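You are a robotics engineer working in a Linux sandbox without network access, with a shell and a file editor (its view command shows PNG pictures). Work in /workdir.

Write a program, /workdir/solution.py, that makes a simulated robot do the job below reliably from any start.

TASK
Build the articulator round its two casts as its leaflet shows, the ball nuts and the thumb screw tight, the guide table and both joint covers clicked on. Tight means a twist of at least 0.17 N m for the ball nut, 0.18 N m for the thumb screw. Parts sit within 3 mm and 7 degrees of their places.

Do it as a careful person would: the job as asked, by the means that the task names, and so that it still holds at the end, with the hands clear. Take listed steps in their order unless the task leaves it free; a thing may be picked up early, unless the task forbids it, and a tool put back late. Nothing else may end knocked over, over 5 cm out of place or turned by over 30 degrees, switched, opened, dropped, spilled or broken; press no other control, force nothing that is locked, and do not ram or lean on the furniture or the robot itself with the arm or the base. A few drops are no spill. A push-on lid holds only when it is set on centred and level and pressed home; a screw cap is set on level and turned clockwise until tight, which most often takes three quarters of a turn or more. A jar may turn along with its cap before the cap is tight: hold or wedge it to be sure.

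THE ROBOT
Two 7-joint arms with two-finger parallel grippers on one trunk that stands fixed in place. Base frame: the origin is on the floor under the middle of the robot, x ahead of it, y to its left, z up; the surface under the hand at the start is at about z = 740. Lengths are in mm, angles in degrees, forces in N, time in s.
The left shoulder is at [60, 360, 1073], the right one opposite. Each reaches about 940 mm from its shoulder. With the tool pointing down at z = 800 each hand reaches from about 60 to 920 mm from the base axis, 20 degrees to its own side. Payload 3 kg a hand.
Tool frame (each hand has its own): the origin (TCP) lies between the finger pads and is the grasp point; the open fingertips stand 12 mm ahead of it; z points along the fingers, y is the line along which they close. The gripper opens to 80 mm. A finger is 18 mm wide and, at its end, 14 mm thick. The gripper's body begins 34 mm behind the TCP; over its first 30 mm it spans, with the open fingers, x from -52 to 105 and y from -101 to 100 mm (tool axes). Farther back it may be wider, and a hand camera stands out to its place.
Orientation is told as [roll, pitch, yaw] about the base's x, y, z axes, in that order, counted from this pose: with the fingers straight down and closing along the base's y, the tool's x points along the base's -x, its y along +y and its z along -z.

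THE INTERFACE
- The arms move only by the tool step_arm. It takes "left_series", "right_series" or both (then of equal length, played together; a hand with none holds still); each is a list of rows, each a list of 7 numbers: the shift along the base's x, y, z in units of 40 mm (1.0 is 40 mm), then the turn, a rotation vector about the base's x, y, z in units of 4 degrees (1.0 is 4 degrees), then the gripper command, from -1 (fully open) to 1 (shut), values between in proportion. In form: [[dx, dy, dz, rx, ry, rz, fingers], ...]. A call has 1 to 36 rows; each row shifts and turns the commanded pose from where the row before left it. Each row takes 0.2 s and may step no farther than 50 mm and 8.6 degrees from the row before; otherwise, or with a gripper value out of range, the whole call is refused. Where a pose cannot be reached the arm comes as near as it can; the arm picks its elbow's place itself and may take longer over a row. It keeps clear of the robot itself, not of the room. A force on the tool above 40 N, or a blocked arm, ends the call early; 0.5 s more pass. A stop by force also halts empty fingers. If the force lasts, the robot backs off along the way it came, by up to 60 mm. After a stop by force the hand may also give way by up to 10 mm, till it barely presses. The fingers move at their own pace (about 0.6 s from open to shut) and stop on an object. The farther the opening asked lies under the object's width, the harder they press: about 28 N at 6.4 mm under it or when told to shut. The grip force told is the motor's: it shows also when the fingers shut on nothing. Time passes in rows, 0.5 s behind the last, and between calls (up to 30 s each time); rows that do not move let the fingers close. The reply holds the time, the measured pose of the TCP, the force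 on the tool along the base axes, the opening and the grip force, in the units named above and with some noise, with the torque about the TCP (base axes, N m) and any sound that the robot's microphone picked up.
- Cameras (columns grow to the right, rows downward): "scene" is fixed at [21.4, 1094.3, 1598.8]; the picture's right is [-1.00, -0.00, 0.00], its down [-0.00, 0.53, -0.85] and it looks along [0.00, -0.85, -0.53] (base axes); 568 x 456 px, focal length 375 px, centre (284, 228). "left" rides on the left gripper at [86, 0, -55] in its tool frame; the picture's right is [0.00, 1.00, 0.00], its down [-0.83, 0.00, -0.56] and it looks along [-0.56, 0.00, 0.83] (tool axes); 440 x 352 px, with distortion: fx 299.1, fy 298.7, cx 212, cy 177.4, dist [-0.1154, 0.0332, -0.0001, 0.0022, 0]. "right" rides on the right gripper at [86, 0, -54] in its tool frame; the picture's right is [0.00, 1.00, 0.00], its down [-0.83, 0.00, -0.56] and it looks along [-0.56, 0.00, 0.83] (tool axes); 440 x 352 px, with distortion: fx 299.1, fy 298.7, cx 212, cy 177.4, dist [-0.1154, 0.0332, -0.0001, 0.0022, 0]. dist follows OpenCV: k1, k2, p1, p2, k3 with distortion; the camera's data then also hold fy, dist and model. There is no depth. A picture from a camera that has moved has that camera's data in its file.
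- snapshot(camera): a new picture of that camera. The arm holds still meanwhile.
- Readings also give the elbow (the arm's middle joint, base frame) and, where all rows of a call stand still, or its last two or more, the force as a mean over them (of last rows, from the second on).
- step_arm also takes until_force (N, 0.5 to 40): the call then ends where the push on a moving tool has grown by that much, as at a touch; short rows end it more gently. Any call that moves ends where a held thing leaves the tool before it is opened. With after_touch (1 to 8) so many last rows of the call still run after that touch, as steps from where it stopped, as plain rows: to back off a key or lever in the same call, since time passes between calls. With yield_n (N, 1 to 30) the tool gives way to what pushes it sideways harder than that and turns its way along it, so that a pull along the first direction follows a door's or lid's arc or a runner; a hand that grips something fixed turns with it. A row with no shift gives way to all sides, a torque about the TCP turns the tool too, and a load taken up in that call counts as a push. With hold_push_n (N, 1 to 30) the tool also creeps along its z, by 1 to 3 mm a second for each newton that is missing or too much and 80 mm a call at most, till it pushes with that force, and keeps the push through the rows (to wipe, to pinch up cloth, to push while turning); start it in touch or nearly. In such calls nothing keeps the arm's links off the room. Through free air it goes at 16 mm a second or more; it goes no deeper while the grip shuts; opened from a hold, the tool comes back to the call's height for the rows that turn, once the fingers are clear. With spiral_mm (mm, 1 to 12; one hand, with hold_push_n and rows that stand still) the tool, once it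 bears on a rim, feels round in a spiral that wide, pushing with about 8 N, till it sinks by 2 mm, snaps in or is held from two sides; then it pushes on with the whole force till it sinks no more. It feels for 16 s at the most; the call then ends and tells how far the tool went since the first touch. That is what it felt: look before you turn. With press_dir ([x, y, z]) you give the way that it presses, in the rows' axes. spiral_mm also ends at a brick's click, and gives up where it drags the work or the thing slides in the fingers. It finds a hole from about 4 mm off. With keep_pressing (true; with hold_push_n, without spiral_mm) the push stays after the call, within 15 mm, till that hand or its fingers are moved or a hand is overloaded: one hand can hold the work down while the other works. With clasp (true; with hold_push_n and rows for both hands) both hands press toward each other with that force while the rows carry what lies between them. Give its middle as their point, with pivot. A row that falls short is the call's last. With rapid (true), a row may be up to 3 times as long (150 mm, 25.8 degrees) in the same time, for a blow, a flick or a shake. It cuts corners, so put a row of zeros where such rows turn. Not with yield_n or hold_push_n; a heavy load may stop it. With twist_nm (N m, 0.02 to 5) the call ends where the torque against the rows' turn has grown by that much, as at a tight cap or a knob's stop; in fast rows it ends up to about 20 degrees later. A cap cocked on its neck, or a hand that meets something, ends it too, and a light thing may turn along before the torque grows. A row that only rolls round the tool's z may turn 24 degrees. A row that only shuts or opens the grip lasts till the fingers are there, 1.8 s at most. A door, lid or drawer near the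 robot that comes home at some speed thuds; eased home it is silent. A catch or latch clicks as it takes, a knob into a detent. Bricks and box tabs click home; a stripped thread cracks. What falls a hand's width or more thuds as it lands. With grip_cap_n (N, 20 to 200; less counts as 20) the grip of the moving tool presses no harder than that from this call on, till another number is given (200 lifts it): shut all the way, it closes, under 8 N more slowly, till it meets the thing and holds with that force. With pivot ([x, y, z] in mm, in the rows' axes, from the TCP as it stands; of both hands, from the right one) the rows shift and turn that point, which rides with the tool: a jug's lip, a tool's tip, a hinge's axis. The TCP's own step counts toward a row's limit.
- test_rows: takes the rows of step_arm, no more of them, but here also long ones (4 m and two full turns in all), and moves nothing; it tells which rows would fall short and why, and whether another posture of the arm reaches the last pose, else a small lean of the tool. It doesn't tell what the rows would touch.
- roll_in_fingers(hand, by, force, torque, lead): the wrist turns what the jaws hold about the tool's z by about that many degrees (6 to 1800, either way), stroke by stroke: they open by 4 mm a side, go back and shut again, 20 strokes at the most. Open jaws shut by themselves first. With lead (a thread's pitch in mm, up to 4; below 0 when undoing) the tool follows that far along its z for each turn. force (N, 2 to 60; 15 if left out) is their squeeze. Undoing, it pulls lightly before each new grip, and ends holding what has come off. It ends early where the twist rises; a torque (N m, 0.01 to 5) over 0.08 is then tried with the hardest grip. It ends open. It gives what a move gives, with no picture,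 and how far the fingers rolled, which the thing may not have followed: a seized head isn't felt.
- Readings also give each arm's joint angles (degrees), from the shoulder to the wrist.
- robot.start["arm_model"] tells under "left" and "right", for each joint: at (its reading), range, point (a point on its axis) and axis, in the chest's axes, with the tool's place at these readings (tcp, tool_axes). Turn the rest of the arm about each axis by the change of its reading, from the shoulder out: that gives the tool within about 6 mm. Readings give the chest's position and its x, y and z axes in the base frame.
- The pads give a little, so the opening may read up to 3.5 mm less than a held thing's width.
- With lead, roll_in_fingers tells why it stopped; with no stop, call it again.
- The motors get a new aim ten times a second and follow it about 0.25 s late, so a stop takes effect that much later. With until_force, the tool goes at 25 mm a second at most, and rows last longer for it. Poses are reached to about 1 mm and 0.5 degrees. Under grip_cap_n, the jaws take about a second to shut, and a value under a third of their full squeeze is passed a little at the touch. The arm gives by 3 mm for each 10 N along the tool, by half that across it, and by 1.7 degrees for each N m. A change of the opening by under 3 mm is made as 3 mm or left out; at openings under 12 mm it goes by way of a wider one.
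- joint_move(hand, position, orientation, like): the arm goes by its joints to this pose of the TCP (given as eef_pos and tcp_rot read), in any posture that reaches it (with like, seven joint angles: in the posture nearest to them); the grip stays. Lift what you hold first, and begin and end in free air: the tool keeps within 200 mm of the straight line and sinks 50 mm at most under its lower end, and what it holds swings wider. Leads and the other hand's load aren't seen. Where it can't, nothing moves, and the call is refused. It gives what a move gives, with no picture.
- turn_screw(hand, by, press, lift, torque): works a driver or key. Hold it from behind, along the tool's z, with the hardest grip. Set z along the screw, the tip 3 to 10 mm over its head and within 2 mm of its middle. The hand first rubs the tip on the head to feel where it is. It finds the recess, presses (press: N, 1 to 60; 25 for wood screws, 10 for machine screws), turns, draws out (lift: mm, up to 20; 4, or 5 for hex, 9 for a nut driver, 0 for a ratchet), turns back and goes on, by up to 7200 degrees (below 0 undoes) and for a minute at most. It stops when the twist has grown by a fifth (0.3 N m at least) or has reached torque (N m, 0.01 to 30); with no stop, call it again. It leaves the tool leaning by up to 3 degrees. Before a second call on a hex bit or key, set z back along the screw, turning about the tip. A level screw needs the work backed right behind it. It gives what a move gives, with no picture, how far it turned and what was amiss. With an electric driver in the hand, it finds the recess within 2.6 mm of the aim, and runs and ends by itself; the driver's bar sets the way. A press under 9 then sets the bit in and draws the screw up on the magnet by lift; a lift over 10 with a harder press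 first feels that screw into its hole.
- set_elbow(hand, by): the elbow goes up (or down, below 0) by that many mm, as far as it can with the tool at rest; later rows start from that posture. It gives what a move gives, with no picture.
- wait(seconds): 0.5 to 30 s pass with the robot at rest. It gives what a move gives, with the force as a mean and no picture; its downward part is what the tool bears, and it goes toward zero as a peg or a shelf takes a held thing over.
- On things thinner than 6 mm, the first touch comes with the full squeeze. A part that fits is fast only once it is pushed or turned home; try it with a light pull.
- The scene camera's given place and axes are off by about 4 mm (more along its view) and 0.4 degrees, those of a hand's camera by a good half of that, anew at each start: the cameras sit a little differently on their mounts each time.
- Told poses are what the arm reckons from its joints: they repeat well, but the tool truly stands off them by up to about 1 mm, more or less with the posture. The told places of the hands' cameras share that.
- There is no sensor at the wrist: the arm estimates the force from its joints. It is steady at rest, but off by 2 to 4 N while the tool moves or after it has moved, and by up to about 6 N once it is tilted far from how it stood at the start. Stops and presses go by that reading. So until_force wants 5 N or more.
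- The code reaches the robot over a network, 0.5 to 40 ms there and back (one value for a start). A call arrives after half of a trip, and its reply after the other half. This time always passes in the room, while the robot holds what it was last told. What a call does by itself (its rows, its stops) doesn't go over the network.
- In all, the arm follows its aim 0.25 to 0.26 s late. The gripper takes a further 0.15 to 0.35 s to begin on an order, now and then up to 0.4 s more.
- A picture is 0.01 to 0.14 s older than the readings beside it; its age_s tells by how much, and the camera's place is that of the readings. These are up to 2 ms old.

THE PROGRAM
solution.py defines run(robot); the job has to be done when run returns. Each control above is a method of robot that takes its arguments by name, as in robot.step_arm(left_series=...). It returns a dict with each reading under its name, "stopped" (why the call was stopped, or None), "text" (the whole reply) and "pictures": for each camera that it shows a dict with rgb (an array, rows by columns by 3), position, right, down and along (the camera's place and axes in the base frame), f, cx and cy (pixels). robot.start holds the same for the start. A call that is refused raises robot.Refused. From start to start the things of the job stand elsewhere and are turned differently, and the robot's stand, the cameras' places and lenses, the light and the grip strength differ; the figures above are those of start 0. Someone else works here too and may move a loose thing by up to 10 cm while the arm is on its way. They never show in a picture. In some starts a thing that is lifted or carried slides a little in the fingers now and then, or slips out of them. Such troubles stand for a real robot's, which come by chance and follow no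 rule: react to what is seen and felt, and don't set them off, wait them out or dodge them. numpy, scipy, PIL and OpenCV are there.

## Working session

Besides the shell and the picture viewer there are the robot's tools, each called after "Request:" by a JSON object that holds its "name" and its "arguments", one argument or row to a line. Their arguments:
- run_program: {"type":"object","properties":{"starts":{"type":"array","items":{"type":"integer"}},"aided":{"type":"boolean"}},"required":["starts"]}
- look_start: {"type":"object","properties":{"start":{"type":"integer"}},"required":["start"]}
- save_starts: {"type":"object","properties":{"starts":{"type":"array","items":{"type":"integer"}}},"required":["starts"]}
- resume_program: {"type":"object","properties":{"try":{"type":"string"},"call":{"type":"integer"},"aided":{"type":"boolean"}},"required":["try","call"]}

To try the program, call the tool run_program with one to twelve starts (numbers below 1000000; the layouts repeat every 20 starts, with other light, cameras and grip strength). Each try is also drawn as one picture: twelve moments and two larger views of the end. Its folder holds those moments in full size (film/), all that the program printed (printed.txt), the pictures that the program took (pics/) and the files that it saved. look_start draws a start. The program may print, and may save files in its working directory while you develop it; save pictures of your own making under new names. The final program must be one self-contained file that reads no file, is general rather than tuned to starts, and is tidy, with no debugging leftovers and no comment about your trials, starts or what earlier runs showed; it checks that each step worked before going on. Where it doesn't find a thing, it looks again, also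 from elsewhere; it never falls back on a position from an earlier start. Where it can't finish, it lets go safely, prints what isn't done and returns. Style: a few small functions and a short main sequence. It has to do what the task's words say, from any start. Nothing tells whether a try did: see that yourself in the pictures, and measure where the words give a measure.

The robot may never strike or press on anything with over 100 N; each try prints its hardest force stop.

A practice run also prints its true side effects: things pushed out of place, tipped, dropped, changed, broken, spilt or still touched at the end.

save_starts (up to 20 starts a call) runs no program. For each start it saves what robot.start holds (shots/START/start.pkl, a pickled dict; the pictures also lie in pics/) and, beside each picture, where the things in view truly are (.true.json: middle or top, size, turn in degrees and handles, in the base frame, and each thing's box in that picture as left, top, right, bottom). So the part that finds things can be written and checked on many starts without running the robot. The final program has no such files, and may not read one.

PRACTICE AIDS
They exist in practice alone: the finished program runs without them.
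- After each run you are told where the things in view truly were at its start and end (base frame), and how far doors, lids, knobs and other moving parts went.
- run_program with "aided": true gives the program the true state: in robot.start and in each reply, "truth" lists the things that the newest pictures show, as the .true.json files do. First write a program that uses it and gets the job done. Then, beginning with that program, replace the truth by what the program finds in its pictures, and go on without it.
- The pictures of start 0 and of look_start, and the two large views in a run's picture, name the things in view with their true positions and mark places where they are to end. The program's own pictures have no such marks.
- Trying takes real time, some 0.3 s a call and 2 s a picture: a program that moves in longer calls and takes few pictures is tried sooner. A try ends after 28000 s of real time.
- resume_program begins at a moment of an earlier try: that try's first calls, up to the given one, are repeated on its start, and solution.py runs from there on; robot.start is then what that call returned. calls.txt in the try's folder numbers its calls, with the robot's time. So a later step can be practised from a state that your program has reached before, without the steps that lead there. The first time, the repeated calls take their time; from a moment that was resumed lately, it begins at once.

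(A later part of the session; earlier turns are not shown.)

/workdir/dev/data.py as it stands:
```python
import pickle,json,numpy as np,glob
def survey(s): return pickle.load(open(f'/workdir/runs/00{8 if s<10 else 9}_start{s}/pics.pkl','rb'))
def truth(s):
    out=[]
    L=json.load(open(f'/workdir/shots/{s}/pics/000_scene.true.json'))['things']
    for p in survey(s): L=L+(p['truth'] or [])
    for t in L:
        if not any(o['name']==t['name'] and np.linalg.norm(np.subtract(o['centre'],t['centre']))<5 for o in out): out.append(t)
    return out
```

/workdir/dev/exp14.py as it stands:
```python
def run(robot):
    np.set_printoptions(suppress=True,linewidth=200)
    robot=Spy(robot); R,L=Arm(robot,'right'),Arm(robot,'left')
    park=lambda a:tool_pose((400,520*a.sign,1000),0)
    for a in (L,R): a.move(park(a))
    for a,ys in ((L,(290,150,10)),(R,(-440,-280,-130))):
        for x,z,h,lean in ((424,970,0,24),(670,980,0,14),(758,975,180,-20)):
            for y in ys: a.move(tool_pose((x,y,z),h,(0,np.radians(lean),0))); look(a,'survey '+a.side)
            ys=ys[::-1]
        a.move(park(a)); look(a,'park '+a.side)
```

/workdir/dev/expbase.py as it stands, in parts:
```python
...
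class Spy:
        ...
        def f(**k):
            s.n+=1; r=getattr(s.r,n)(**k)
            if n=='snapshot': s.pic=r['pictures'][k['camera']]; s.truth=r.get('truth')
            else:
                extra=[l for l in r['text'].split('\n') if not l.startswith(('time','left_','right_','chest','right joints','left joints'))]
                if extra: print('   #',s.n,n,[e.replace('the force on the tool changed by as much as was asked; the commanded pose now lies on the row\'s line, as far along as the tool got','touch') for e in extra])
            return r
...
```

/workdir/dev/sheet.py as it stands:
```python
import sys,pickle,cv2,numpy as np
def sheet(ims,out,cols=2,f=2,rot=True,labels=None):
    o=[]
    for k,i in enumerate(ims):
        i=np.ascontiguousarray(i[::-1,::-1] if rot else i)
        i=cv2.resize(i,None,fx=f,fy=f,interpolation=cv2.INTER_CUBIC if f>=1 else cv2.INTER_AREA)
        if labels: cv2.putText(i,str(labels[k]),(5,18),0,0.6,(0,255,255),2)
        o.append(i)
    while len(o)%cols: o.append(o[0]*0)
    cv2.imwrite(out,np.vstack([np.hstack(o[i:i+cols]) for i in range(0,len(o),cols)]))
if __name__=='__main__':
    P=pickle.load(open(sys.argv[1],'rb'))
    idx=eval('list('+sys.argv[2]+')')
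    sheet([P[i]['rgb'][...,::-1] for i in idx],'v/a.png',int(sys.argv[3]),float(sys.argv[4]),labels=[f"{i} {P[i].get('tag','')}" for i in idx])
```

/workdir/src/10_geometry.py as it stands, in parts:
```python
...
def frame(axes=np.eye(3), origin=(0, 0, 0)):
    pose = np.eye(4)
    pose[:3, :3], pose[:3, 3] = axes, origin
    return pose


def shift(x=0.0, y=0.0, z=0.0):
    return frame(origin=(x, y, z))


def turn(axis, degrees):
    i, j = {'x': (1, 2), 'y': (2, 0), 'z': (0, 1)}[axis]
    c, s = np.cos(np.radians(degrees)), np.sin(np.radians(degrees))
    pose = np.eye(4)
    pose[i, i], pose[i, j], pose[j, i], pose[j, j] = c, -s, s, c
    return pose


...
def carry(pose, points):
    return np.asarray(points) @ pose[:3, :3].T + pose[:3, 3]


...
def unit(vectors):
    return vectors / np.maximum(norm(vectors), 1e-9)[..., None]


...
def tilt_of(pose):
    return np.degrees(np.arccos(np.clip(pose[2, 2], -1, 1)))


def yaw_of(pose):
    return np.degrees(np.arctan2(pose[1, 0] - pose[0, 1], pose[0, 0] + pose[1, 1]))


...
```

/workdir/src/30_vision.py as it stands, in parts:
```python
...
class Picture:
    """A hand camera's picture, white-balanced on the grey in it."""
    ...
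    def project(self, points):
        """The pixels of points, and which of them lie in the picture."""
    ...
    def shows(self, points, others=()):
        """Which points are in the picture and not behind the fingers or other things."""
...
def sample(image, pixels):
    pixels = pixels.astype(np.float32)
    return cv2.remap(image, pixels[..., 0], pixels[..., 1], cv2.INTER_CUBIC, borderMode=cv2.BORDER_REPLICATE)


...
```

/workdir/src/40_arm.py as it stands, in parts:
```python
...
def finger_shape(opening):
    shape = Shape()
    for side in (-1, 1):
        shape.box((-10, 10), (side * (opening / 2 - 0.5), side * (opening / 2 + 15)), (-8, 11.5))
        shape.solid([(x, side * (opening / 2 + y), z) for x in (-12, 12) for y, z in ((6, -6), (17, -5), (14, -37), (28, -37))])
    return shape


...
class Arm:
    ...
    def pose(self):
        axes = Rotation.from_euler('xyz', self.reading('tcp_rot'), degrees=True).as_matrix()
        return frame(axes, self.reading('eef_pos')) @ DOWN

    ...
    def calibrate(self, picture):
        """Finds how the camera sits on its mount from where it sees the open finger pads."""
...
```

Request:
{"name": "run_program", "arguments": {
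  "starts": [40,41,43,44,45,47,50,52,53,54,58,59],
  "aided": true
}}

```text
start 40: the program ran to its end; ended at 58 s after 42 calls; force stops 0; side effects: none; picture: runs/029_start40/film.png
truly, at the start (base frame, mm): lower articulator frame middle [580.0, -136.0, 791.0], turned -94.0 degrees; articulator pillar middle [725.0, -295.0, 799.0], turned -88.0 degrees; articulator pillar middle [727.0, -345.0, 799.0], turned -88.0 degrees; articulator crossbar middle [670.0, 45.0, 745.0], turned -90.0 degrees; lower mounting plate middle [435.0, -67.0, 747.0], turned -177.0 degrees; mounted lower cast middle [638.0, -301.0, 757.0], turned -43.0 degrees; wax bite record middle [806.0, -395.0, 744.0], turned 76.0 degrees; mounted upper cast middle [580.0, -400.0, 759.0], turned -100.0 degrees; upper mounting plate middle [531.0, -266.0, 745.0], turned -64.0 degrees; upper articulator frame middle [552.0, 65.0, 745.0], turned -98.0 degrees; incisal pin middle [728.0, -394.0, 804.0], turned -88.0 degrees; ball nut middle [330.0, 67.0, 752.0], turned -117.0 degrees; ball nut middle [440.0, -232.0, 752.0], turned 10.0 degrees; incisal guide table middle [732.0, 74.0, 749.0], turned 180.0 degrees; thumb screw middle [638.0, -19.0, 750.0], turned -21.0 degrees; joint cover middle [365.0, -50.0, 747.0], turned 88.0 degrees
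truly, at the end (base frame, mm): lower articulator frame middle [580.0, -136.0, 791.0], turned -94.0 degrees; articulator pillar middle [725.0, -295.0, 799.0], turned -88.0 degrees; articulator pillar middle [727.0, -345.0, 799.0], turned -88.0 degrees; lower mounting plate middle [435.0, -67.0, 747.0], turned -177.0 degrees; mounted lower cast middle [638.0, -301.0, 757.0], turned -43.0 degrees; wax bite record middle [806.0, -395.0, 744.0], turned 76.0 degrees; mounted upper cast middle [580.0, -400.0, 759.0], turned -100.0 degrees; upper mounting plate middle [531.0, -266.0, 745.0], turned -64.0 degrees; upper articulator frame middle [552.0, 65.0, 745.0], turned -98.0 degrees; incisal pin middle [728.0, -394.0, 804.0], turned -88.0 degrees; ball nut middle [330.0, 67.0, 752.0], turned -117.0 degrees; joint cover middle [365.0, -50.0, 747.0], turned 88.0 degrees; joint cover middle [425.0, 70.0, 747.0], turned 86.0 degrees; bridge mould middle [495.0, -500.0, 753.0], turned -90.0 degrees; lower flask half middle [495.0, -603.0, 755.0], turned -90.0 degrees; bridge mould middle [582.0, -500.0, 753.0], turned -90.0 degrees

start 41: the program ran to its end; ended at 58 s after 42 calls; force stops 0; side effects: none; picture: runs/029_start41/film.png
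truly, at the start (base frame, mm): lower articulator frame middle [574.0, 21.0, 791.0], turned 88.0 degrees; articulator pillar middle [671.0, -160.0, 799.0], turned -91.0 degrees; articulator pillar middle [671.0, -210.0, 799.0], turned -91.0 degrees; articulator crossbar middle [681.0, 195.0, 745.0], turned -87.0 degrees; lower mounting plate middle [403.0, 4.0, 747.0], turned 25.0 degrees; mounted lower cast middle [521.0, -115.0, 757.0], turned 27.0 degrees; wax bite record middle [727.0, -78.0, 744.0], turned -77.0 degrees; mounted upper cast middle [503.0, -255.0, 759.0], turned 42.0 degrees; upper mounting plate middle [373.0, -199.0, 745.0], turned -167.0 degrees; upper articulator frame middle [556.0, 197.0, 745.0], turned -92.0 degrees; incisal pin middle [670.0, -259.0, 804.0], turned -91.0 degrees; ball nut middle [743.0, 10.0, 752.0], turned 173.0 degrees; incisal guide table middle [672.0, -93.0, 749.0], turned -89.0 degrees; thumb screw middle [830.0, -253.0, 758.0], turned 0.0 degrees; joint cover middle [627.0, 306.0, 747.0], turned -119.0 degrees; joint cover middle [432.0, 94.0, 747.0], turned 67.0 degrees
truly, at the end (base frame, mm): lower articulator frame middle [574.0, 21.0, 791.0], turned 88.0 degrees; articulator pillar middle [671.0, -160.0, 799.0], turned -91.0 degrees; articulator pillar middle [671.0, -210.0, 799.0], turned -91.0 degrees; articulator crossbar middle [681.0, 195.0, 745.0], turned -87.0 degrees; lower mounting plate middle [403.0, 4.0, 747.0], turned 25.0 degrees; mounted lower cast middle [521.0, -115.0, 757.0], turned 27.0 degrees; wax bite record middle [727.0, -78.0, 744.0], turned -77.0 degrees; mounted upper cast middle [503.0, -255.0, 759.0], turned 42.0 degrees; upper mounting plate middle [373.0, -199.0, 745.0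], turned -167.0 degrees; upper articulator frame middle [556.0, 197.0, 745.0], turned -92.0 degrees; incisal pin middle [670.0, -259.0, 804.0], turned -91.0 degrees; joint cover middle [627.0, 306.0, 747.0], turned -119.0 degrees; lower flask half middle [495.0, -453.0, 755.0], turned -90.0 degrees; flask clamp base middle [550.0, -605.0, 771.0], turned -90.0 degrees; bridge mould middle [495.0, -350.0, 753.0], turned -90.0 degrees; lower flask half middle [582.0, -453.0, 755.0], turned -90.0 degrees

start 43: the program ran to its end; ended at 59 s after 42 calls; force stops 0; side effects: none; picture: runs/029_start43/film.png
truly, at the start (base frame, mm): lower articulator frame middle [573.0, -76.0, 791.0], turned -86.0 degrees; articulator pillar middle [731.0, -237.0, 799.0], turned -90.0 degrees; articulator pillar middle [731.0, -287.0, 799.0], turned -90.0 degrees; articulator crossbar middle [659.0, 88.0, 745.0], turned -94.0 degrees; lower mounting plate middle [616.0, -311.0, 747.0], turned 50.0 degrees; mounted lower cast middle [612.0, -205.0, 757.0], turned 103.0 degrees; wax bite record middle [709.0, -159.0, 744.0], turned -84.0 degrees; mounted upper cast middle [346.0, -159.0, 759.0], turned 44.0 degrees; upper mounting plate middle [463.0, -254.0, 745.0], turned 74.0 degrees; upper articulator frame middle [542.0, 158.0, 745.0], turned 176.0 degrees; incisal pin middle [730.0, -336.0, 804.0], turned -90.0 degrees; ball nut middle [751.0, 176.0, 752.0], turned -134.0 degrees; ball nut middle [384.0, 132.0, 752.0], turned 151.0 degrees; incisal guide table middle [731.0, -184.0, 755.0], turned 140.0 degrees; thumb screw middle [403.0, 90.0, 758.0], turned 138.0 degrees; joint cover middle [724.0, -82.0, 747.0], turned -116.0 degrees
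truly, at the end (base frame, mm): lower articulator frame middle [573.0, -76.0, 791.0], turned -86.0 degrees; articulator pillar middle [731.0, -237.0, 799.0], turned -90.0 degrees; articulator pillar middle [731.0, -287.0, 799.0], turned -90.0 degrees; articulator crossbar middle [659.0, 88.0, 745.0], turned -94.0 degrees; lower mounting plate middle [616.0, -311.0, 747.0], turned 50.0 degrees; mounted lower cast middle [612.0, -205.0, 757.0], turned 103.0 degrees; wax bite record middle [709.0, -159.0, 744.0], turned -84.0 degrees; mounted upper cast middle [346.0, -159.0, 759.0], turned 44.0 degrees; upper mounting plate middle [463.0, -254.0, 745.0], turned 74.0 degrees; upper articulator frame middle [542.0, 158.0, 745.0], turned 176.0 degrees; incisal pin middle [730.0, -336.0, 804.0], turned -90.0 degrees; ball nut middle [751.0, 176.0, 752.0], turned -134.0 degrees; ball nut middle [384.0, 132.0, 752.0], turned 151.0 degrees; incisal guide table middle [731.0, -184.0, 755.0], turned 140.0 degrees; thumb screw middle [403.0, 90.0, 758.0], turned 138.0 degrees; joint cover middle [724.0, -82.0, 747.0], turned -116.0 degrees

start 44: the program ran to its end; ended at 59 s after 42 calls; force stops 0; side effects: none; picture: runs/029_start44/film.png
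truly, at the start (base frame, mm): lower articulator frame middle [581.0, -52.0, 791.0], turned -94.0 degrees; articulator pillar middle [680.0, -227.0, 799.0], turned -94.0 degrees; articulator pillar middle [677.0, -277.0, 799.0], turned -94.0 degrees; articulator crossbar middle [661.0, 125.0, 745.0], turned -87.0 degrees; lower mounting plate middle [727.0, -106.0, 747.0], turned -133.0 degrees; mounted lower cast middle [585.0, -195.0, 757.0], turned -74.0 degrees; wax bite record middle [430.0, 10.0, 744.0], turned 138.0 degrees; mounted upper cast middle [571.0, -293.0, 759.0], turned -97.0 degrees; upper mounting plate middle [481.0, -297.0, 745.0], turned -141.0 degrees; upper articulator frame middle [541.0, 161.0, 745.0], turned -90.0 degrees; incisal pin middle [673.0, -325.0, 804.0], turned -94.0 degrees; ball nut middle [281.0, 144.0, 752.0], turned 43.0 degrees; ball nut middle [437.0, -89.0, 752.0], turned -42.0 degrees; incisal guide table middle [692.0, 188.0, 749.0], turned -126.0 degrees; thumb screw middle [769.0, 130.0, 758.0], turned -33.0 degrees; joint cover middle [403.0, 123.0, 747.0], turned 119.0 degrees
truly, at the end (base frame, mm): lower articulator frame middle [581.0, -52.0, 791.0], turned -94.0 degrees; articulator pillar middle [680.0, -227.0, 799.0], turned -94.0 degrees; articulator pillar middle [677.0, -277.0, 799.0], turned -94.0 degrees; articulator crossbar middle [661.0, 125.0, 745.0], turned -87.0 degrees; lower mounting plate middle [727.0, -106.0, 747.0], turned -133.0 degrees; mounted lower cast middle [585.0, -195.0, 757.0], turned -74.0 degrees; wax bite record middle [430.0, 10.0, 744.0], turned 138.0 degrees; mounted upper cast middle [571.0, -293.0, 759.0], turned -97.0 degrees; upper mounting plate middle [481.0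, -297.0, 745.0], turned -141.0 degrees; upper articulator frame middle [541.0, 161.0, 745.0], turned -90.0 degrees; incisal pin middle [673.0, -325.0, 804.0], turned -94.0 degrees; ball nut middle [281.0, 144.0, 752.0], turned 43.0 degrees; ball nut middle [437.0, -89.0, 752.0], turned -42.0 degrees; incisal guide table middle [692.0, 188.0, 749.0], turned -126.0 degrees; thumb screw middle [769.0, 130.0, 758.0], turned -33.0 degrees; joint cover middle [403.0, 123.0, 747.0], turned 119.0 degrees

start 45: the program ran to its end; ended at 57 s after 42 calls; force stops 0; side effects: none; picture: runs/029_start45/film.png
truly, at the start (base frame, mm): lower articulator frame middle [687.0, -75.0, 791.0], turned -89.0 degrees; articulator pillar middle [815.0, -268.0, 799.0], turned -97.0 degrees; articulator pillar middle [810.0, -318.0, 799.0], turned -97.0 degrees; articulator crossbar middle [770.0, 95.0, 745.0], turned -90.0 degrees; lower mounting plate middle [543.0, -188.0, 747.0], turned -47.0 degrees; mounted lower cast middle [706.0, -210.0, 757.0], turned 149.0 degrees; wax bite record middle [830.0, -175.0, 744.0], turned -168.0 degrees; mounted upper cast middle [695.0, -339.0, 759.0], turned -85.0 degrees; upper mounting plate middle [520.0, -304.0, 745.0], turned 105.0 degrees; upper articulator frame middle [652.0, 127.0, 745.0], turned -96.0 degrees; incisal pin middle [804.0, -366.0, 804.0], turned -97.0 degrees; ball nut middle [393.0, 18.0, 752.0], turned -53.0 degrees; ball nut middle [479.0, 26.0, 752.0], turned 101.0 degrees; incisal guide table middle [831.0, -103.0, 749.0], turned -139.0 degrees; thumb screw middle [833.0, 220.0, 758.0], turned 93.0 degrees; joint cover middle [401.0, 84.0, 747.0], turned 95.0 degrees
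truly, at the end (base frame, mm): lower articulator frame middle [687.0, -75.0, 791.0], turned -89.0 degrees; articulator pillar middle [815.0, -268.0, 799.0], turned -97.0 degrees; articulator pillar middle [810.0, -318.0, 799.0], turned -97.0 degrees; articulator crossbar middle [770.0, 95.0, 745.0], turned -90.0 degrees; lower mounting plate middle [543.0, -188.0, 747.0], turned -47.0 degrees; mounted lower cast middle [706.0, -210.0, 757.0], turned 149.0 degrees; wax bite record middle [830.0, -175.0, 744.0], turned -168.0 degrees; mounted upper cast middle [695.0, -339.0, 759.0], turned -85.0 degrees; upper mounting plate middle [520.0, -304.0, 745.0], turned 105.0 degrees; upper articulator frame middle [652.0, 127.0, 745.0], turned -96.0 degrees; incisal pin middle [804.0, -366.0, 804.0], turned -97.0 degrees; ball nut middle [393.0, 18.0, 752.0], turned -53.0 degrees; ball nut middle [479.0, 26.0, 752.0], turned 101.0 degrees; incisal guide table middle [831.0, -103.0, 749.0], turned -139.0 degrees; thumb screw middle [833.0, 220.0, 758.0], turned 93.0 degrees; joint cover middle [401.0, 84.0, 747.0], turned 95.0 degrees

start 47: the program ran to its end; ended at 58 s after 42 calls; force stops 0; side effects: none; picture: runs/029_start47/film.png
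truly, at the start (base frame, mm): lower articulator frame middle [581.0, -39.0, 791.0], turned -88.0 degrees; articulator pillar middle [719.0, -206.0, 799.0], turned -91.0 degrees; articulator pillar middle [718.0, -256.0, 799.0], turned -91.0 degrees; articulator crossbar middle [671.0, 166.0, 745.0], turned -88.0 degrees; lower mounting plate middle [361.0, -41.0, 747.0], turned 118.0 degrees; mounted lower cast middle [501.0, -204.0, 757.0], turned 32.0 degrees; wax bite record middle [713.0, -131.0, 744.0], turned -84.0 degrees; mounted upper cast middle [408.0, -351.0, 759.0], turned -58.0 degrees; upper mounting plate middle [619.0, -212.0, 745.0], turned -137.0 degrees; upper articulator frame middle [551.0, 143.0, 745.0], turned -92.0 degrees; incisal pin middle [717.0, -304.0, 804.0], turned -91.0 degrees; ball nut middle [349.0, 87.0, 752.0], turned 176.0 degrees; incisal guide table middle [726.0, -103.0, 755.0], turned -41.0 degrees; thumb screw middle [583.0, 191.0, 758.0], turned 96.0 degrees; joint cover middle [479.0, 230.0, 747.0], turned -83.0 degrees; numbered cast base middle [690.0, 340.0, 757.0], turned -90.0 degrees
truly, at the end (base frame, mm): lower articulator frame middle [581.0, -39.0, 791.0], turned -88.0 degrees; articulator pillar middle [719.0, -206.0, 799.0], turned -91.0 degrees; articulator pillar middle [718.0, -256.0, 799.0], turned -91.0 degrees; articulator crossbar middle [671.0, 166.0, 745.0], turned -88.0 degrees; lower mounting plate middle [361.0, -41.0, 747.0], turned 118.0 degrees; mounted lower cast middle [501.0, -204.0, 757.0], turned 32.0 degrees; wax bite record middle [713.0, -131.0, 744.0], turned -84.0 degrees; mounted upper cast middle [408.0, -351.0, 759.0], turned -58.0 degrees; upper mounting plate middle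 [619.0, -212.0, 745.0], turned -137.0 degrees; upper articulator frame middle [551.0, 143.0, 745.0], turned -92.0 degrees; incisal pin middle [717.0, -304.0, 804.0], turned -91.0 degrees; incisal guide table middle [726.0, -103.0, 755.0], turned -41.0 degrees; thumb screw middle [583.0, 191.0, 758.0], turned 96.0 degrees; joint cover middle [479.0, 230.0, 747.0], turned -83.0 degrees; lower flask half middle [495.0, -503.0, 755.0], turned -90.0 degrees; bridge mould middle [495.0, -400.0, 753.0], turned -90.0 degrees

start 50: the program ran to its end; ended at 58 s after 42 calls; force stops 0; side effects: none; picture: runs/029_start50/film.png
truly, at the start (base frame, mm): lower articulator frame middle [601.0, -70.0, 791.0], turned -87.0 degrees; articulator pillar middle [714.0, -250.0, 799.0], turned -88.0 degrees; articulator pillar middle [716.0, -300.0, 799.0], turned -88.0 degrees; articulator crossbar middle [667.0, 96.0, 745.0], turned -85.0 degrees; mounted lower cast middle [638.0, -260.0, 757.0], turned -77.0 degrees; wax bite record middle [463.0, -79.0, 744.0], turned -2.0 degrees; mounted upper cast middle [525.0, -363.0, 759.0], turned -32.0 degrees; upper articulator frame middle [548.0, 97.0, 745.0], turned -91.0 degrees; incisal pin middle [717.0, -349.0, 804.0], turned -88.0 degrees; ball nut middle [371.0, 64.0, 752.0], turned 138.0 degrees; ball nut middle [429.0, 4.0, 752.0], turned 87.0 degrees; thumb screw middle [542.0, 69.0, 764.0], turned 0.0 degrees; joint cover middle [756.0, 111.0, 747.0], turned 19.0 degrees; joint cover middle [599.0, -177.0, 747.0], turned -56.0 degrees; pillar rack middle [716.0, -300.0, 763.0], turned -88.0 degrees; molar die middle [650.0, 422.0, 760.0], turned -90.0 degrees
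truly, at the end (base frame, mm): lower articulator frame middle [601.0, -70.0, 791.0], turned -87.0 degrees; articulator pillar middle [714.0, -250.0, 799.0], turned -88.0 degrees; articulator pillar middle [716.0, -300.0, 799.0], turned -88.0 degrees; articulator crossbar middle [667.0, 96.0, 745.0], turned -85.0 degrees; mounted lower cast middle [638.0, -260.0, 757.0], turned -77.0 degrees; wax bite record middle [463.0, -79.0, 744.0], turned -2.0 degrees; mounted upper cast middle [525.0, -363.0, 759.0], turned -32.0 degrees; upper mounting plate middle [386.0, -323.0, 745.0], turned 108.0 degrees; upper articulator frame middle [548.0, 97.0, 745.0], turned -91.0 degrees; incisal pin middle [717.0, -349.0, 804.0], turned -88.0 degrees; ball nut middle [371.0, 64.0, 752.0], turned 138.0 degrees; ball nut middle [429.0, 4.0, 752.0], turned 87.0 degrees; incisal guide table middle [452.0, -138.0, 749.0], turned 111.0 degrees; thumb screw middle [542.0, 69.0, 764.0], turned 0.0 degrees; joint cover middle [756.0, 111.0, 747.0], turned 19.0 degrees; joint cover middle [599.0, -177.0, 747.0], turned -56.0 degrees

start 52: the program ran to its end; ended at 61 s after 42 calls; force stops 0; side effects: none; picture: runs/029_start52/film.png
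truly, at the start (base frame, mm): lower articulator frame middle [572.0, -176.0, 791.0], turned -94.0 degrees; articulator pillar middle [701.0, -383.0, 799.0], turned -91.0 degrees; articulator pillar middle [700.0, -433.0, 799.0], turned -91.0 degrees; articulator crossbar middle [676.0, -11.0, 745.0], turned -87.0 degrees; lower mounting plate middle [498.0, -323.0, 747.0], turned -57.0 degrees; mounted lower cast middle [599.0, -313.0, 757.0], turned 91.0 degrees; wax bite record middle [727.0, -208.0, 744.0], turned -155.0 degrees; mounted upper cast middle [532.0, -459.0, 759.0], turned -10.0 degrees; upper mounting plate middle [358.0, -314.0, 745.0], turned -143.0 degrees; upper articulator frame middle [547.0, -10.0, 745.0], turned -90.0 degrees; incisal pin middle [699.0, -481.0, 804.0], turned -91.0 degrees; ball nut middle [406.0, 84.0, 752.0], turned 10.0 degrees; ball nut middle [689.0, -310.0, 752.0], turned 71.0 degrees; incisal guide table middle [690.0, 70.0, 749.0], turned 75.0 degrees; thumb screw middle [553.0, 143.0, 758.0], turned -175.0 degrees; joint cover middle [371.0, 10.0, 747.0], turned -132.0 degrees
truly, at the end (base frame, mm): lower articulator frame middle [572.0, -176.0, 791.0], turned -94.0 degrees; articulator pillar middle [701.0, -383.0, 799.0], turned -91.0 degrees; articulator pillar middle [700.0, -433.0, 799.0], turned -91.0 degrees; lower mounting plate middle [498.0, -323.0, 747.0], turned -57.0 degrees; mounted lower cast middle [599.0, -313.0, 757.0], turned 91.0 degrees; wax bite record middle [727.0, -208.0, 744.0], turned -155.0 degrees; mounted upper cast middle [532.0, -459.0, 759.0], turned -10.0 degrees; upper mounting plate middle [358.0, -314.0, 745.0], turned -143.0 degrees; upper articulator frame middle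 [547.0, -10.0, 745.0], turned -90.0 degrees; incisal pin middle [699.0, -481.0, 804.0], turned -91.0 degrees; ball nut middle [689.0, -310.0, 752.0], turned 71.0 degrees; joint cover middle [371.0, 10.0, 747.0], turned -132.0 degrees; joint cover middle [431.0, -130.0, 747.0], turned 82.0 degrees; bridge mould middle [495.0, -550.0, 753.0], turned -90.0 degrees; lower flask half middle [495.0, -653.0, 755.0], turned -90.0 degrees; bridge mould middle [582.0, -550.0, 753.0], turned -90.0 degrees

start 53: the program ran to its end; ended at 59 s after 42 calls; force stops 0; side effects: none; picture: runs/029_start53/film.png
truly, at the start (base frame, mm): lower articulator frame middle [672.0, 4.0, 791.0], turned -85.0 degrees; articulator pillar middle [822.0, -150.0, 799.0], turned -90.0 degrees; articulator pillar middle [822.0, -200.0, 799.0], turned -90.0 degrees; articulator crossbar middle [776.0, 194.0, 745.0], turned -89.0 degrees; lower mounting plate middle [595.0, -172.0, 747.0], turned -87.0 degrees; mounted lower cast middle [681.0, -140.0, 757.0], turned -95.0 degrees; wax bite record middle [822.0, -58.0, 744.0], turned -93.0 degrees; mounted upper cast middle [682.0, -229.0, 759.0], turned -94.0 degrees; upper mounting plate middle [484.0, -173.0, 745.0], turned 84.0 degrees; upper articulator frame middle [603.0, 232.0, 745.0], turned -52.0 degrees; incisal pin middle [822.0, -249.0, 804.0], turned -90.0 degrees; ball nut middle [523.0, 24.0, 752.0], turned -116.0 degrees; ball nut middle [584.0, -241.0, 752.0], turned -102.0 degrees; incisal guide table middle [771.0, 195.0, 759.0], turned -57.0 degrees; thumb screw middle [782.0, -192.0, 758.0], turned -35.0 degrees; joint cover middle [823.0, 250.0, 747.0], turned -119.0 degrees
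truly, at the end (base frame, mm): lower articulator frame middle [672.0, 4.0, 791.0], turned -85.0 degrees; articulator pillar middle [822.0, -150.0, 799.0], turned -90.0 degrees; articulator pillar middle [822.0, -200.0, 799.0], turned -90.0 degrees; articulator crossbar middle [776.0, 194.0, 745.0], turned -89.0 degrees; lower mounting plate middle [595.0, -172.0, 747.0], turned -87.0 degrees; mounted lower cast middle [681.0, -140.0, 757.0], turned -95.0 degrees; wax bite record middle [822.0, -58.0, 744.0], turned -93.0 degrees; mounted upper cast middle [682.0, -229.0, 759.0], turned -94.0 degrees; upper mounting plate middle [484.0, -173.0, 745.0], turned 84.0 degrees; upper articulator frame middle [603.0, 232.0, 745.0], turned -52.0 degrees; incisal pin middle [822.0, -249.0, 804.0], turned -90.0 degrees; ball nut middle [523.0, 24.0, 752.0], turned -116.0 degrees; ball nut middle [584.0, -241.0, 752.0], turned -102.0 degrees; incisal guide table middle [771.0, 195.0, 759.0], turned -57.0 degrees; thumb screw middle [782.0, -192.0, 758.0], turned -35.0 degrees; joint cover middle [823.0, 250.0, 747.0], turned -119.0 degrees

start 54: the program ran to its end; ended at 59 s after 42 calls; force stops 0; side effects: none; picture: runs/029_start54/film.png
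truly, at the start (base frame, mm): lower articulator frame middle [668.0, -34.0, 791.0], turned -90.0 degrees; articulator pillar middle [837.0, -212.0, 799.0], turned -90.0 degrees; articulator pillar middle [837.0, -262.0, 799.0], turned -90.0 degrees; articulator crossbar middle [770.0, 145.0, 745.0], turned -90.0 degrees; lower mounting plate middle [516.0, -153.0, 747.0], turned 1.0 degrees; mounted lower cast middle [537.0, 51.0, 757.0], turned 96.0 degrees; wax bite record middle [657.0, -187.0, 744.0], turned -137.0 degrees; mounted upper cast middle [729.0, -292.0, 759.0], turned -78.0 degrees; upper mounting plate middle [489.0, -251.0, 745.0], turned 92.0 degrees; upper articulator frame middle [647.0, 185.0, 745.0], turned -92.0 degrees; incisal pin middle [838.0, -311.0, 804.0], turned -90.0 degrees; ball nut middle [844.0, 202.0, 752.0], turned -32.0 degrees; ball nut middle [809.0, -70.0, 752.0], turned 55.0 degrees; incisal guide table middle [744.0, 109.0, 749.0], turned -44.0 degrees; thumb screw middle [720.0, 226.0, 764.0], turned 133.0 degrees; joint cover middle [811.0, 147.0, 747.0], turned 3.0 degrees
truly, at the end (base frame, mm): lower articulator frame middle [668.0, -34.0, 791.0], turned -90.0 degrees; articulator pillar middle [837.0, -212.0, 799.0], turned -90.0 degrees; articulator pillar middle [837.0, -262.0, 799.0], turned -90.0 degrees; articulator crossbar middle [770.0, 145.0, 745.0], turned -90.0 degrees; wax bite record middle [657.0, -187.0, 744.0], turned -137.0 degrees; mounted upper cast middle [729.0, -292.0, 759.0], turned -78.0 degrees; upper mounting plate middle [489.0, -251.0, 745.0], turned 92.0 degrees; upper articulator frame middle [647.0, 185.0, 745.0], turned -92.0 degrees; incisal pin middle [838.0, -311.0,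 804.0], turned -90.0 degrees; ball nut middle [844.0, 202.0, 752.0], turned -32.0 degrees; ball nut middle [809.0, -70.0, 752.0], turned 55.0 degrees; incisal guide table middle [744.0, 109.0, 749.0], turned -44.0 degrees; thumb screw middle [720.0, 226.0, 764.0], turned 133.0 degrees; joint cover middle [811.0, 147.0, 747.0], turned 3.0 degrees; lower flask half middle [595.0, -503.0, 755.0], turned -90.0 degrees; bridge mould middle [595.0, -400.0, 753.0], turned -90.0 degrees

start 58: the program ran to its end; ended at 59 s after 42 calls; force stops 0; side effects: none; picture: runs/029_start58/film.png
truly, at the start (base frame, mm): lower articulator frame middle [629.0, -159.0, 791.0], turned 94.0 degrees; articulator pillar middle [766.0, -309.0, 799.0], turned -84.0 degrees; articulator pillar middle [771.0, -359.0, 799.0], turned -84.0 degrees; articulator crossbar middle [710.0, 83.0, 745.0], turned -88.0 degrees; lower mounting plate middle [477.0, -302.0, 747.0], turned -154.0 degrees; mounted lower cast middle [677.0, -303.0, 757.0], turned 160.0 degrees; wax bite record middle [767.0, -195.0, 744.0], turned -100.0 degrees; mounted upper cast middle [651.0, -408.0, 759.0], turned 111.0 degrees; upper mounting plate middle [447.0, -413.0, 745.0], turned -139.0 degrees; upper articulator frame middle [575.0, 23.0, 745.0], turned 94.0 degrees; incisal pin middle [776.0, -407.0, 804.0], turned -84.0 degrees; ball nut middle [801.0, 82.0, 752.0], turned -90.0 degrees; ball nut middle [562.0, -269.0, 752.0], turned 175.0 degrees; incisal guide table middle [440.0, -71.0, 749.0], turned -64.0 degrees; thumb screw middle [576.0, 128.0, 758.0], turned -16.0 degrees; joint cover middle [493.0, -134.0, 747.0], turned -43.0 degrees
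truly, at the end (base frame, mm): lower articulator frame middle [629.0, -159.0, 791.0], turned 94.0 degrees; articulator pillar middle [766.0, -309.0, 799.0], turned -84.0 degrees; articulator pillar middle [771.0, -359.0, 799.0], turned -84.0 degrees; articulator crossbar middle [710.0, 83.0, 745.0], turned -88.0 degrees; lower mounting plate middle [477.0, -302.0, 747.0], turned -154.0 degrees; mounted lower cast middle [677.0, -303.0, 757.0], turned 160.0 degrees; wax bite record middle [767.0, -195.0, 744.0], turned -100.0 degrees; mounted upper cast middle [651.0, -408.0, 759.0], turned 111.0 degrees; upper mounting plate middle [447.0, -413.0, 745.0], turned -139.0 degrees; upper articulator frame middle [575.0, 23.0, 745.0], turned 94.0 degrees; incisal pin middle [776.0, -407.0, 804.0], turned -84.0 degrees; ball nut middle [801.0, 82.0, 752.0], turned -90.0 degrees; ball nut middle [562.0, -269.0, 752.0], turned 175.0 degrees; incisal guide table middle [440.0, -71.0, 749.0], turned -64.0 degrees; thumb screw middle [576.0, 128.0, 758.0], turned -16.0 degrees; joint cover middle [493.0, -134.0, 747.0], turned -43.0 degrees

start 59: the program ran to its end; ended at 59 s after 42 calls; force stops 0; side effects: none; picture: runs/029_start59/film.png
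truly, at the start (base frame, mm): lower articulator frame middle [677.0, -121.0, 791.0], turned -88.0 degrees; articulator pillar middle [840.0, -344.0, 799.0], turned -88.0 degrees; articulator pillar middle [841.0, -394.0, 799.0], turned -88.0 degrees; articulator crossbar middle [773.0, 39.0, 745.0], turned -86.0 degrees; lower mounting plate middle [675.0, -265.0, 747.0], turned -11.0 degrees; mounted lower cast middle [516.0, -114.0, 757.0], turned -87.0 degrees; wax bite record middle [820.0, -248.0, 744.0], turned 168.0 degrees; mounted upper cast middle [641.0, -408.0, 759.0], turned 108.0 degrees; upper mounting plate middle [746.0, -377.0, 745.0], turned -37.0 degrees; upper articulator frame middle [648.0, 40.0, 745.0], turned -90.0 degrees; incisal pin middle [842.0, -443.0, 804.0], turned -88.0 degrees; ball nut middle [832.0, 110.0, 752.0], turned 77.0 degrees; ball nut middle [570.0, -237.0, 752.0], turned -99.0 degrees; incisal guide table middle [648.0, 50.0, 760.0], turned -27.0 degrees; thumb screw middle [870.0, -159.0, 758.0], turned -7.0 degrees; joint cover middle [452.0, 20.0, 747.0], turned -111.0 degrees
truly, at the end (base frame, mm): lower articulator frame middle [677.0, -121.0, 791.0], turned -88.0 degrees; articulator pillar middle [840.0, -344.0, 799.0], turned -88.0 degrees; articulator pillar middle [841.0, -394.0, 799.0], turned -88.0 degrees; articulator crossbar middle [773.0, 39.0, 745.0], turned -86.0 degrees; lower mounting plate middle [675.0, -265.0, 747.0], turned -11.0 degrees; mounted lower cast middle [516.0, -114.0, 757.0], turned -87.0 degrees; wax bite record middle [820.0, -248.0, 744.0], turned 168.0 degrees; mounted upper cast middle [641.0, -408.0, 759.0], turned 108.0 degrees; upper mounting plate middle [746.0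, -377.0, 745.0], turned -37.0 degrees; upper articulator frame middle [648.0, 40.0, 745.0], turned -90.0 degrees; incisal pin middle [842.0, -443.0, 804.0], turned -88.0 degrees; ball nut middle [832.0, 110.0, 752.0], turned 77.0 degrees; ball nut middle [570.0, -237.0, 752.0], turned -99.0 degrees; incisal guide table middle [648.0, 50.0, 760.0], turned -27.0 degrees; joint cover middle [452.0, 20.0, 747.0], turned -111.0 degrees; joint cover middle [571.0, -303.0, 747.0], turned -62.0 degrees
```

```bash
cd /workdir
cat > dev/sv.py <<'E'
"""Loads the sources and the recorded surveys."""
import sys,glob,pickle,time;sys.path.insert(0,'/workdir/dev')
for _f in sorted(glob.glob('/workdir/src/*.py')): exec(compile(open(_f).read(),_f,'exec'))
import data
from sheet import sheet
np.set_printoptions(suppress=True,linewidth=200,precision=2)
NEW=[40,41,43,44,45,47,50,52,53,54,58,59]
def load(s):
    if s<20:
        C=pickle.load(open('/workdir/dev/calall.pkl','rb')); P=[p for p in data.survey(s) if p['tag']=='survey']
        L=[dict(data=p,tool=frame(p['pose'][1],p['pose'][0]),mount=C[s,p['hand']][1],tag='survey '+p['hand']) for p in P]
    else: L=pickle.load(open(f'/workdir/runs/029_start{s}/log.pkl','rb'))
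    out=[]
    for h in ('left','right'):
        M=[l for l in L if l['tag']=='survey '+h]; a=Arm.__new__(Arm); l=M[2]
        a.calibrate(Picture(l['data'],l['tool'],l['mount'],None))
        out+=[Picture(l['data'],l['tool'],a.mount,finger_shape(80)) for l in M]
    return out
def truth(s): return data.truth(s%20)
def fmt(P): return f'{P[:3,3].round(1)} yaw {yaw_of(P):.0f} tilt {tilt_of(P):.0f}'
def bgr(p): return np.clip(p.rgb[...,::-1]*140,0,255).astype(np.uint8)
DY={'lower articulator frame':7.5,'upper articulator frame':6.5}
def tpose(t): return shift(t['centre'][0],t['centre'][1],t['foot_top_z'][0])@turn('z',t['yaw'])@shift(0,DY.get(t['name'],0),0)
E
cat > /tmp/a.py <<'E'
import sys;sys.path.insert(0,'/workdir/dev')
from sv import *
pts={'lower articulator frame':[(15,0,17),(-15,30,17),(0,60,17)],'upper articulator frame':[(10,-30,10),(-20,60,10)],'articulator crossbar':[(20,0,10),(-20,0,10)],'lower mounting plate':[(13,13,9),(-13,-13,9)],'upper mounting plate':[(0,15,9),(0,-15,9)],'mounted lower cast':[(0,10,22),(20,-8,33)],'mounted upper cast':[(0,12,32),(0,-12,32)],'green':[(28,22,22),(-28,22,22)],'wax bite record':[(23,4,7),(-23,4,7)],'incisal guide table':[(0,0,18)],'ball nut':[(9,0,10),(-9,0,10),(0,9,10)],'joint cover':[(0,0,13)],'articulator pillar':[(0,0,45)],'incisal pin':[(0,0,114)],'thumb screw':[(10,0,10),(-10,0,10),(0,10,10)],'pillar rack':[(25,12,26),(-25,-12,26)],'screw rack':[(0,10,26)]}
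C={}
for s in NEW+[2,6,8,9,11,15,16,17]:
    P=load(s)
    for t in truth(s):
        for n in pts:
            if n==t['name'] or (n=='green' and 'upper cast' in t['name']):
                if t['tilt'] not in (0,1,180): continue
                X=carry(tpose(t),pts[n])
                for p in P:
                    px,ok=p.project(X); ok=p.shows(X)
                    if ok.all() and unit(p.pose[:3,3]-X[0])[2]>.75: C.setdefault(n,[]).append(np.median(sample(p.rgb,px[None])[0],0))
    for n,X in (('mat',[(450,420,740)]),('bench',[(300,-200,740)]),('bench2',[(660,-60+[t for t in truth(s) if t['name']=='screw rack'][0]['centre'][1],740)])):
        for p in P:
            px,ok=p.project(np.array(X,float))
            if p.shows(np.array(X,float)).all(): C.setdefault(n,[]).append(sample(p.rgb,px[None])[0,0])
for n,c in C.items():
    c=np.array(c); f=np.c_[c/c.mean(1,keepdims=True),c.mean(1)]
    print(f'{n:26}',len(c),np.median(c,0),'chroma5/95',np.percentile(f[:,:3],5,axis=0),np.percentile(f[:,:3],95,axis=0),'val',np.percentile(f[:,3],[5,95]))
P=load(41); sheet([bgr(p) for p in P],'v/a.png',6,.7)
E
python /tmp/a.py
```

```text
Traceback (most recent call last):
  File "/tmp/a.py", line 15, in <module>
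    for n,X in (('mat',[(450,420,740)]),('bench',[(300,-200,740)]),('bench2',[(660,-60+[t for t in truth(s) if t['name']=='screw rack'][0]['centre'][1],740)])):
                                                                                       ~~~~~~~~~~~~~~~~~~~~~~~~~~~~~~~~~~~~~~~~~~~~~~~~^^^
IndexError: list index out of range
```

View /workdir/v/a.png

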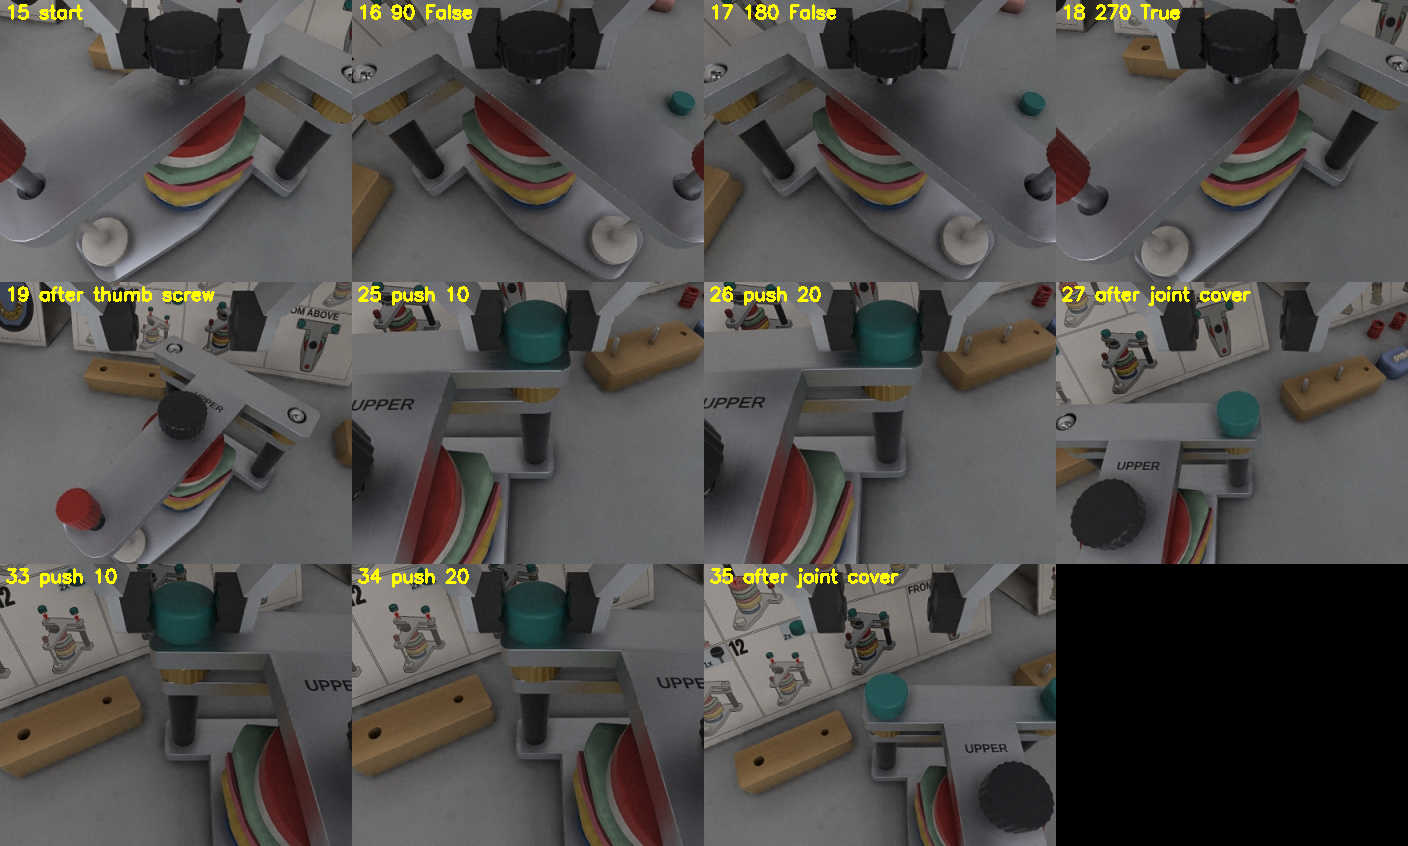

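```bash
cd /workdir; sed -i "s/,('bench2',.*,740)\])):/):/" /tmp/a.py; python /tmp/a.py
```

```text
lower articulator frame    84 [1.01 1.01 1.04] chroma5/95 [0.97 0.98 1.  ] [1.   1.   1.05] val [0.96 1.38]
articulator pillar         129 [0.27 0.25 0.25] chroma5/95 [0.98 0.96 0.87] [1.14 1.02 1.03] val [0.19 0.35]
articulator crossbar       103 [1.08 1.08 1.1 ] chroma5/95 [0.96 0.98 1.  ] [1.   1.   1.06] val [0.99 1.38]
lower mounting plate       75 [0.33 0.54 0.88] chroma5/95 [0.54 0.92 1.46] [0.61 0.94 1.52] val [0.52 0.71]
mounted lower cast         75 [1.19 0.98 0.48] chroma5/95 [1.33 1.1  0.51] [1.38 1.12 0.56] val [0.77 0.98]
wax bite record            88 [1.11 0.53 0.59] chroma5/95 [1.28 0.7  0.78] [1.51 0.84 0.89] val [0.63 0.88]
mounted upper cast         70 [1.43 1.39 1.36] chroma5/95 [1.02 0.99 0.96] [1.04 1.   0.98] val [1.2  1.63]
green                      68 [0.86 1.02 0.89] chroma5/95 [0.92 1.07 0.95] [0.97 1.12 0.97] val [0.8  1.12]
upper mounting plate       55 [1.07 0.35 0.31] chroma5/95 [1.8  0.59 0.52] [1.89 0.63 0.58] val [0.53 0.65]
upper articulator frame    59 [1.04 1.05 1.07] chroma5/95 [0.98 0.99 1.  ] [1.   1.   1.03] val [0.98 1.33]
incisal pin                39 [1.15 0.38 0.35] chroma5/95 [1.65 0.59 0.53] [1.88 0.68 0.66] val [0.56 0.75]
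ball nut                   160 [0.91 0.76 0.45] chroma5/95 [1.22 1.05 0.6 ] [1.32 1.09 0.72] val [0.6 0.9]
incisal guide table        99 [1.41 1.37 1.33] chroma5/95 [1.02 0.99 0.97] [1.03 1.   0.99] val [1.18 1.53]
joint cover                142 [0.34 0.8  0.78] chroma5/95 [0.51 1.23 1.2 ] [0.57 1.26 1.23] val [0.57 0.72]
mat                        20 [0.29 0.49 0.41] chroma5/95 [0.71 1.22 1.  ] [0.76 1.25 1.04] val [0.37 0.42]
bench                      74 [1.07 1.07 1.07] chroma5/95 [0.99 0.99 0.99] [1.01 1.01 1.01] val [1.01 1.15]
thumb screw                72 [0.24 0.24 0.24] chroma5/95 [0.96 0.96 1.  ] [1.02 1.   1.06] val [0.19 0.33]
pillar rack                26 [0.83 0.66 0.45] chroma5/95 [1.21 1.01 0.68] [1.3  1.02 0.78] val [0.39 0.76]
screw rack                 52 [0.96 0.73 0.47] chroma5/95 [1.31 1.01 0.64] [1.34 1.02 0.68] val [0.65 0.79]
```

View /workdir/v/a.png

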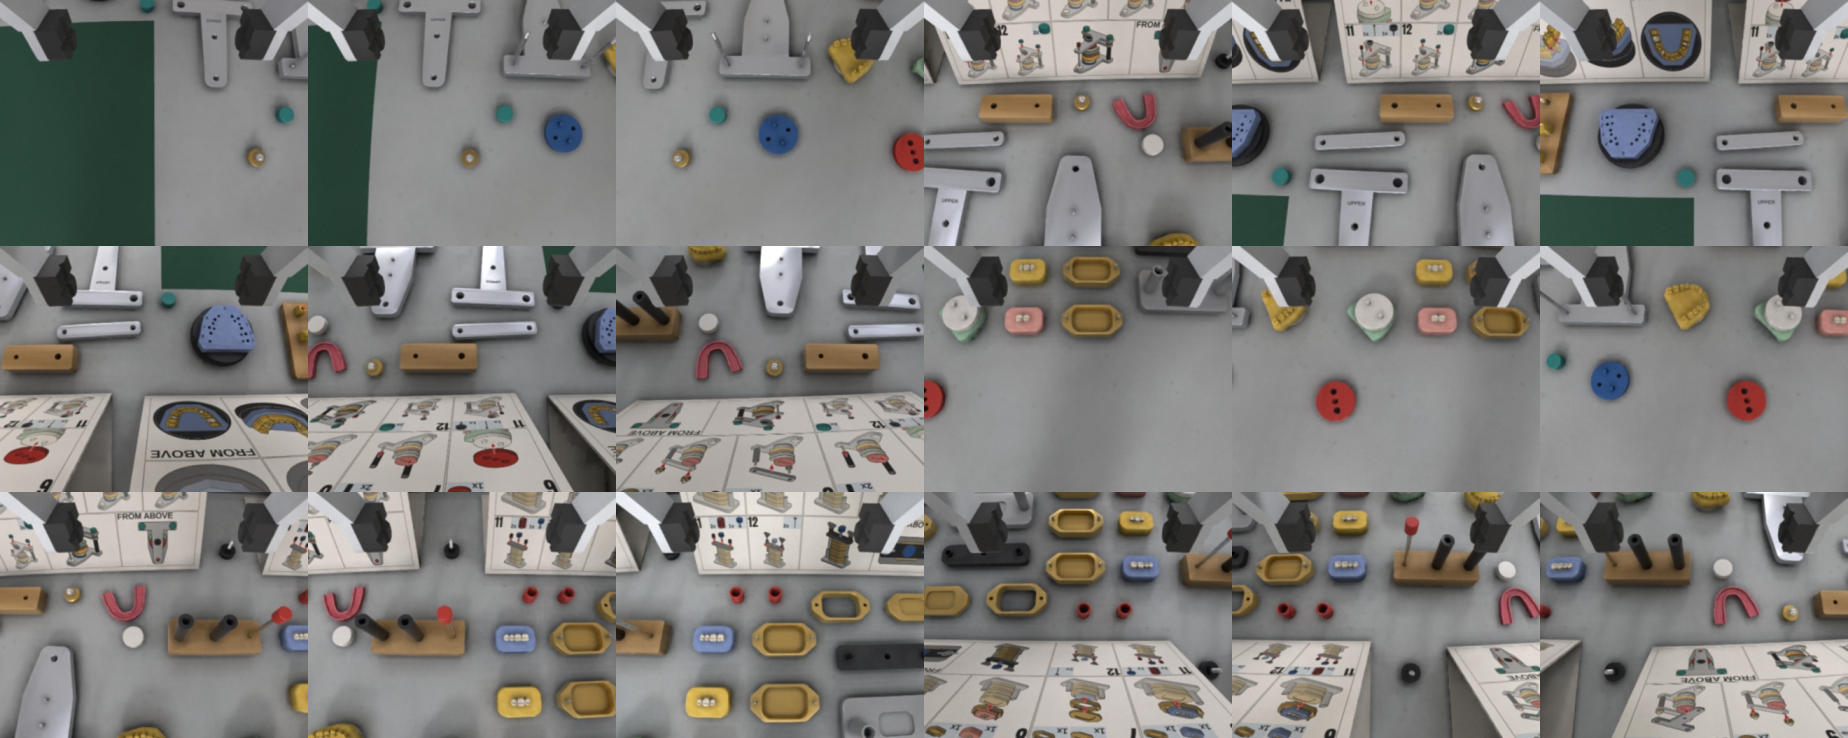

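```bash
cd /workdir; cat > /tmp/a.py <<'E'
import sys;sys.path.insert(0,'/workdir/dev')
from sv import *
for s in range(20):
    print(s,[(t['centre'],t['size'],t['yaw'],t['foot_top_z']) for t in truth(s) if 'leaflet' in t['name']])
print([(t['name'],t['size']) for t in truth(1) if 'rack' in t['name'] or 'clamp' in t['name'] or 'base' in t['name']])
E
python /tmp/a.py | sed -n '1,6p;21p'
```

```text
0 []
1 [([883.0, 14.0, 873.0], [420.0, 193.0, 265.0], -88.0, [740.0, 1005.0])]
2 []
3 [([881.0, -40.0, 873.0], [420.0, 193.0, 265.0], -90.0, [740.0, 1005.0])]
4 []
5 []
[('pillar rack', [132.0, 48.0, 46.0]), ('screw rack', [110.0, 38.0, 26.0])]
```

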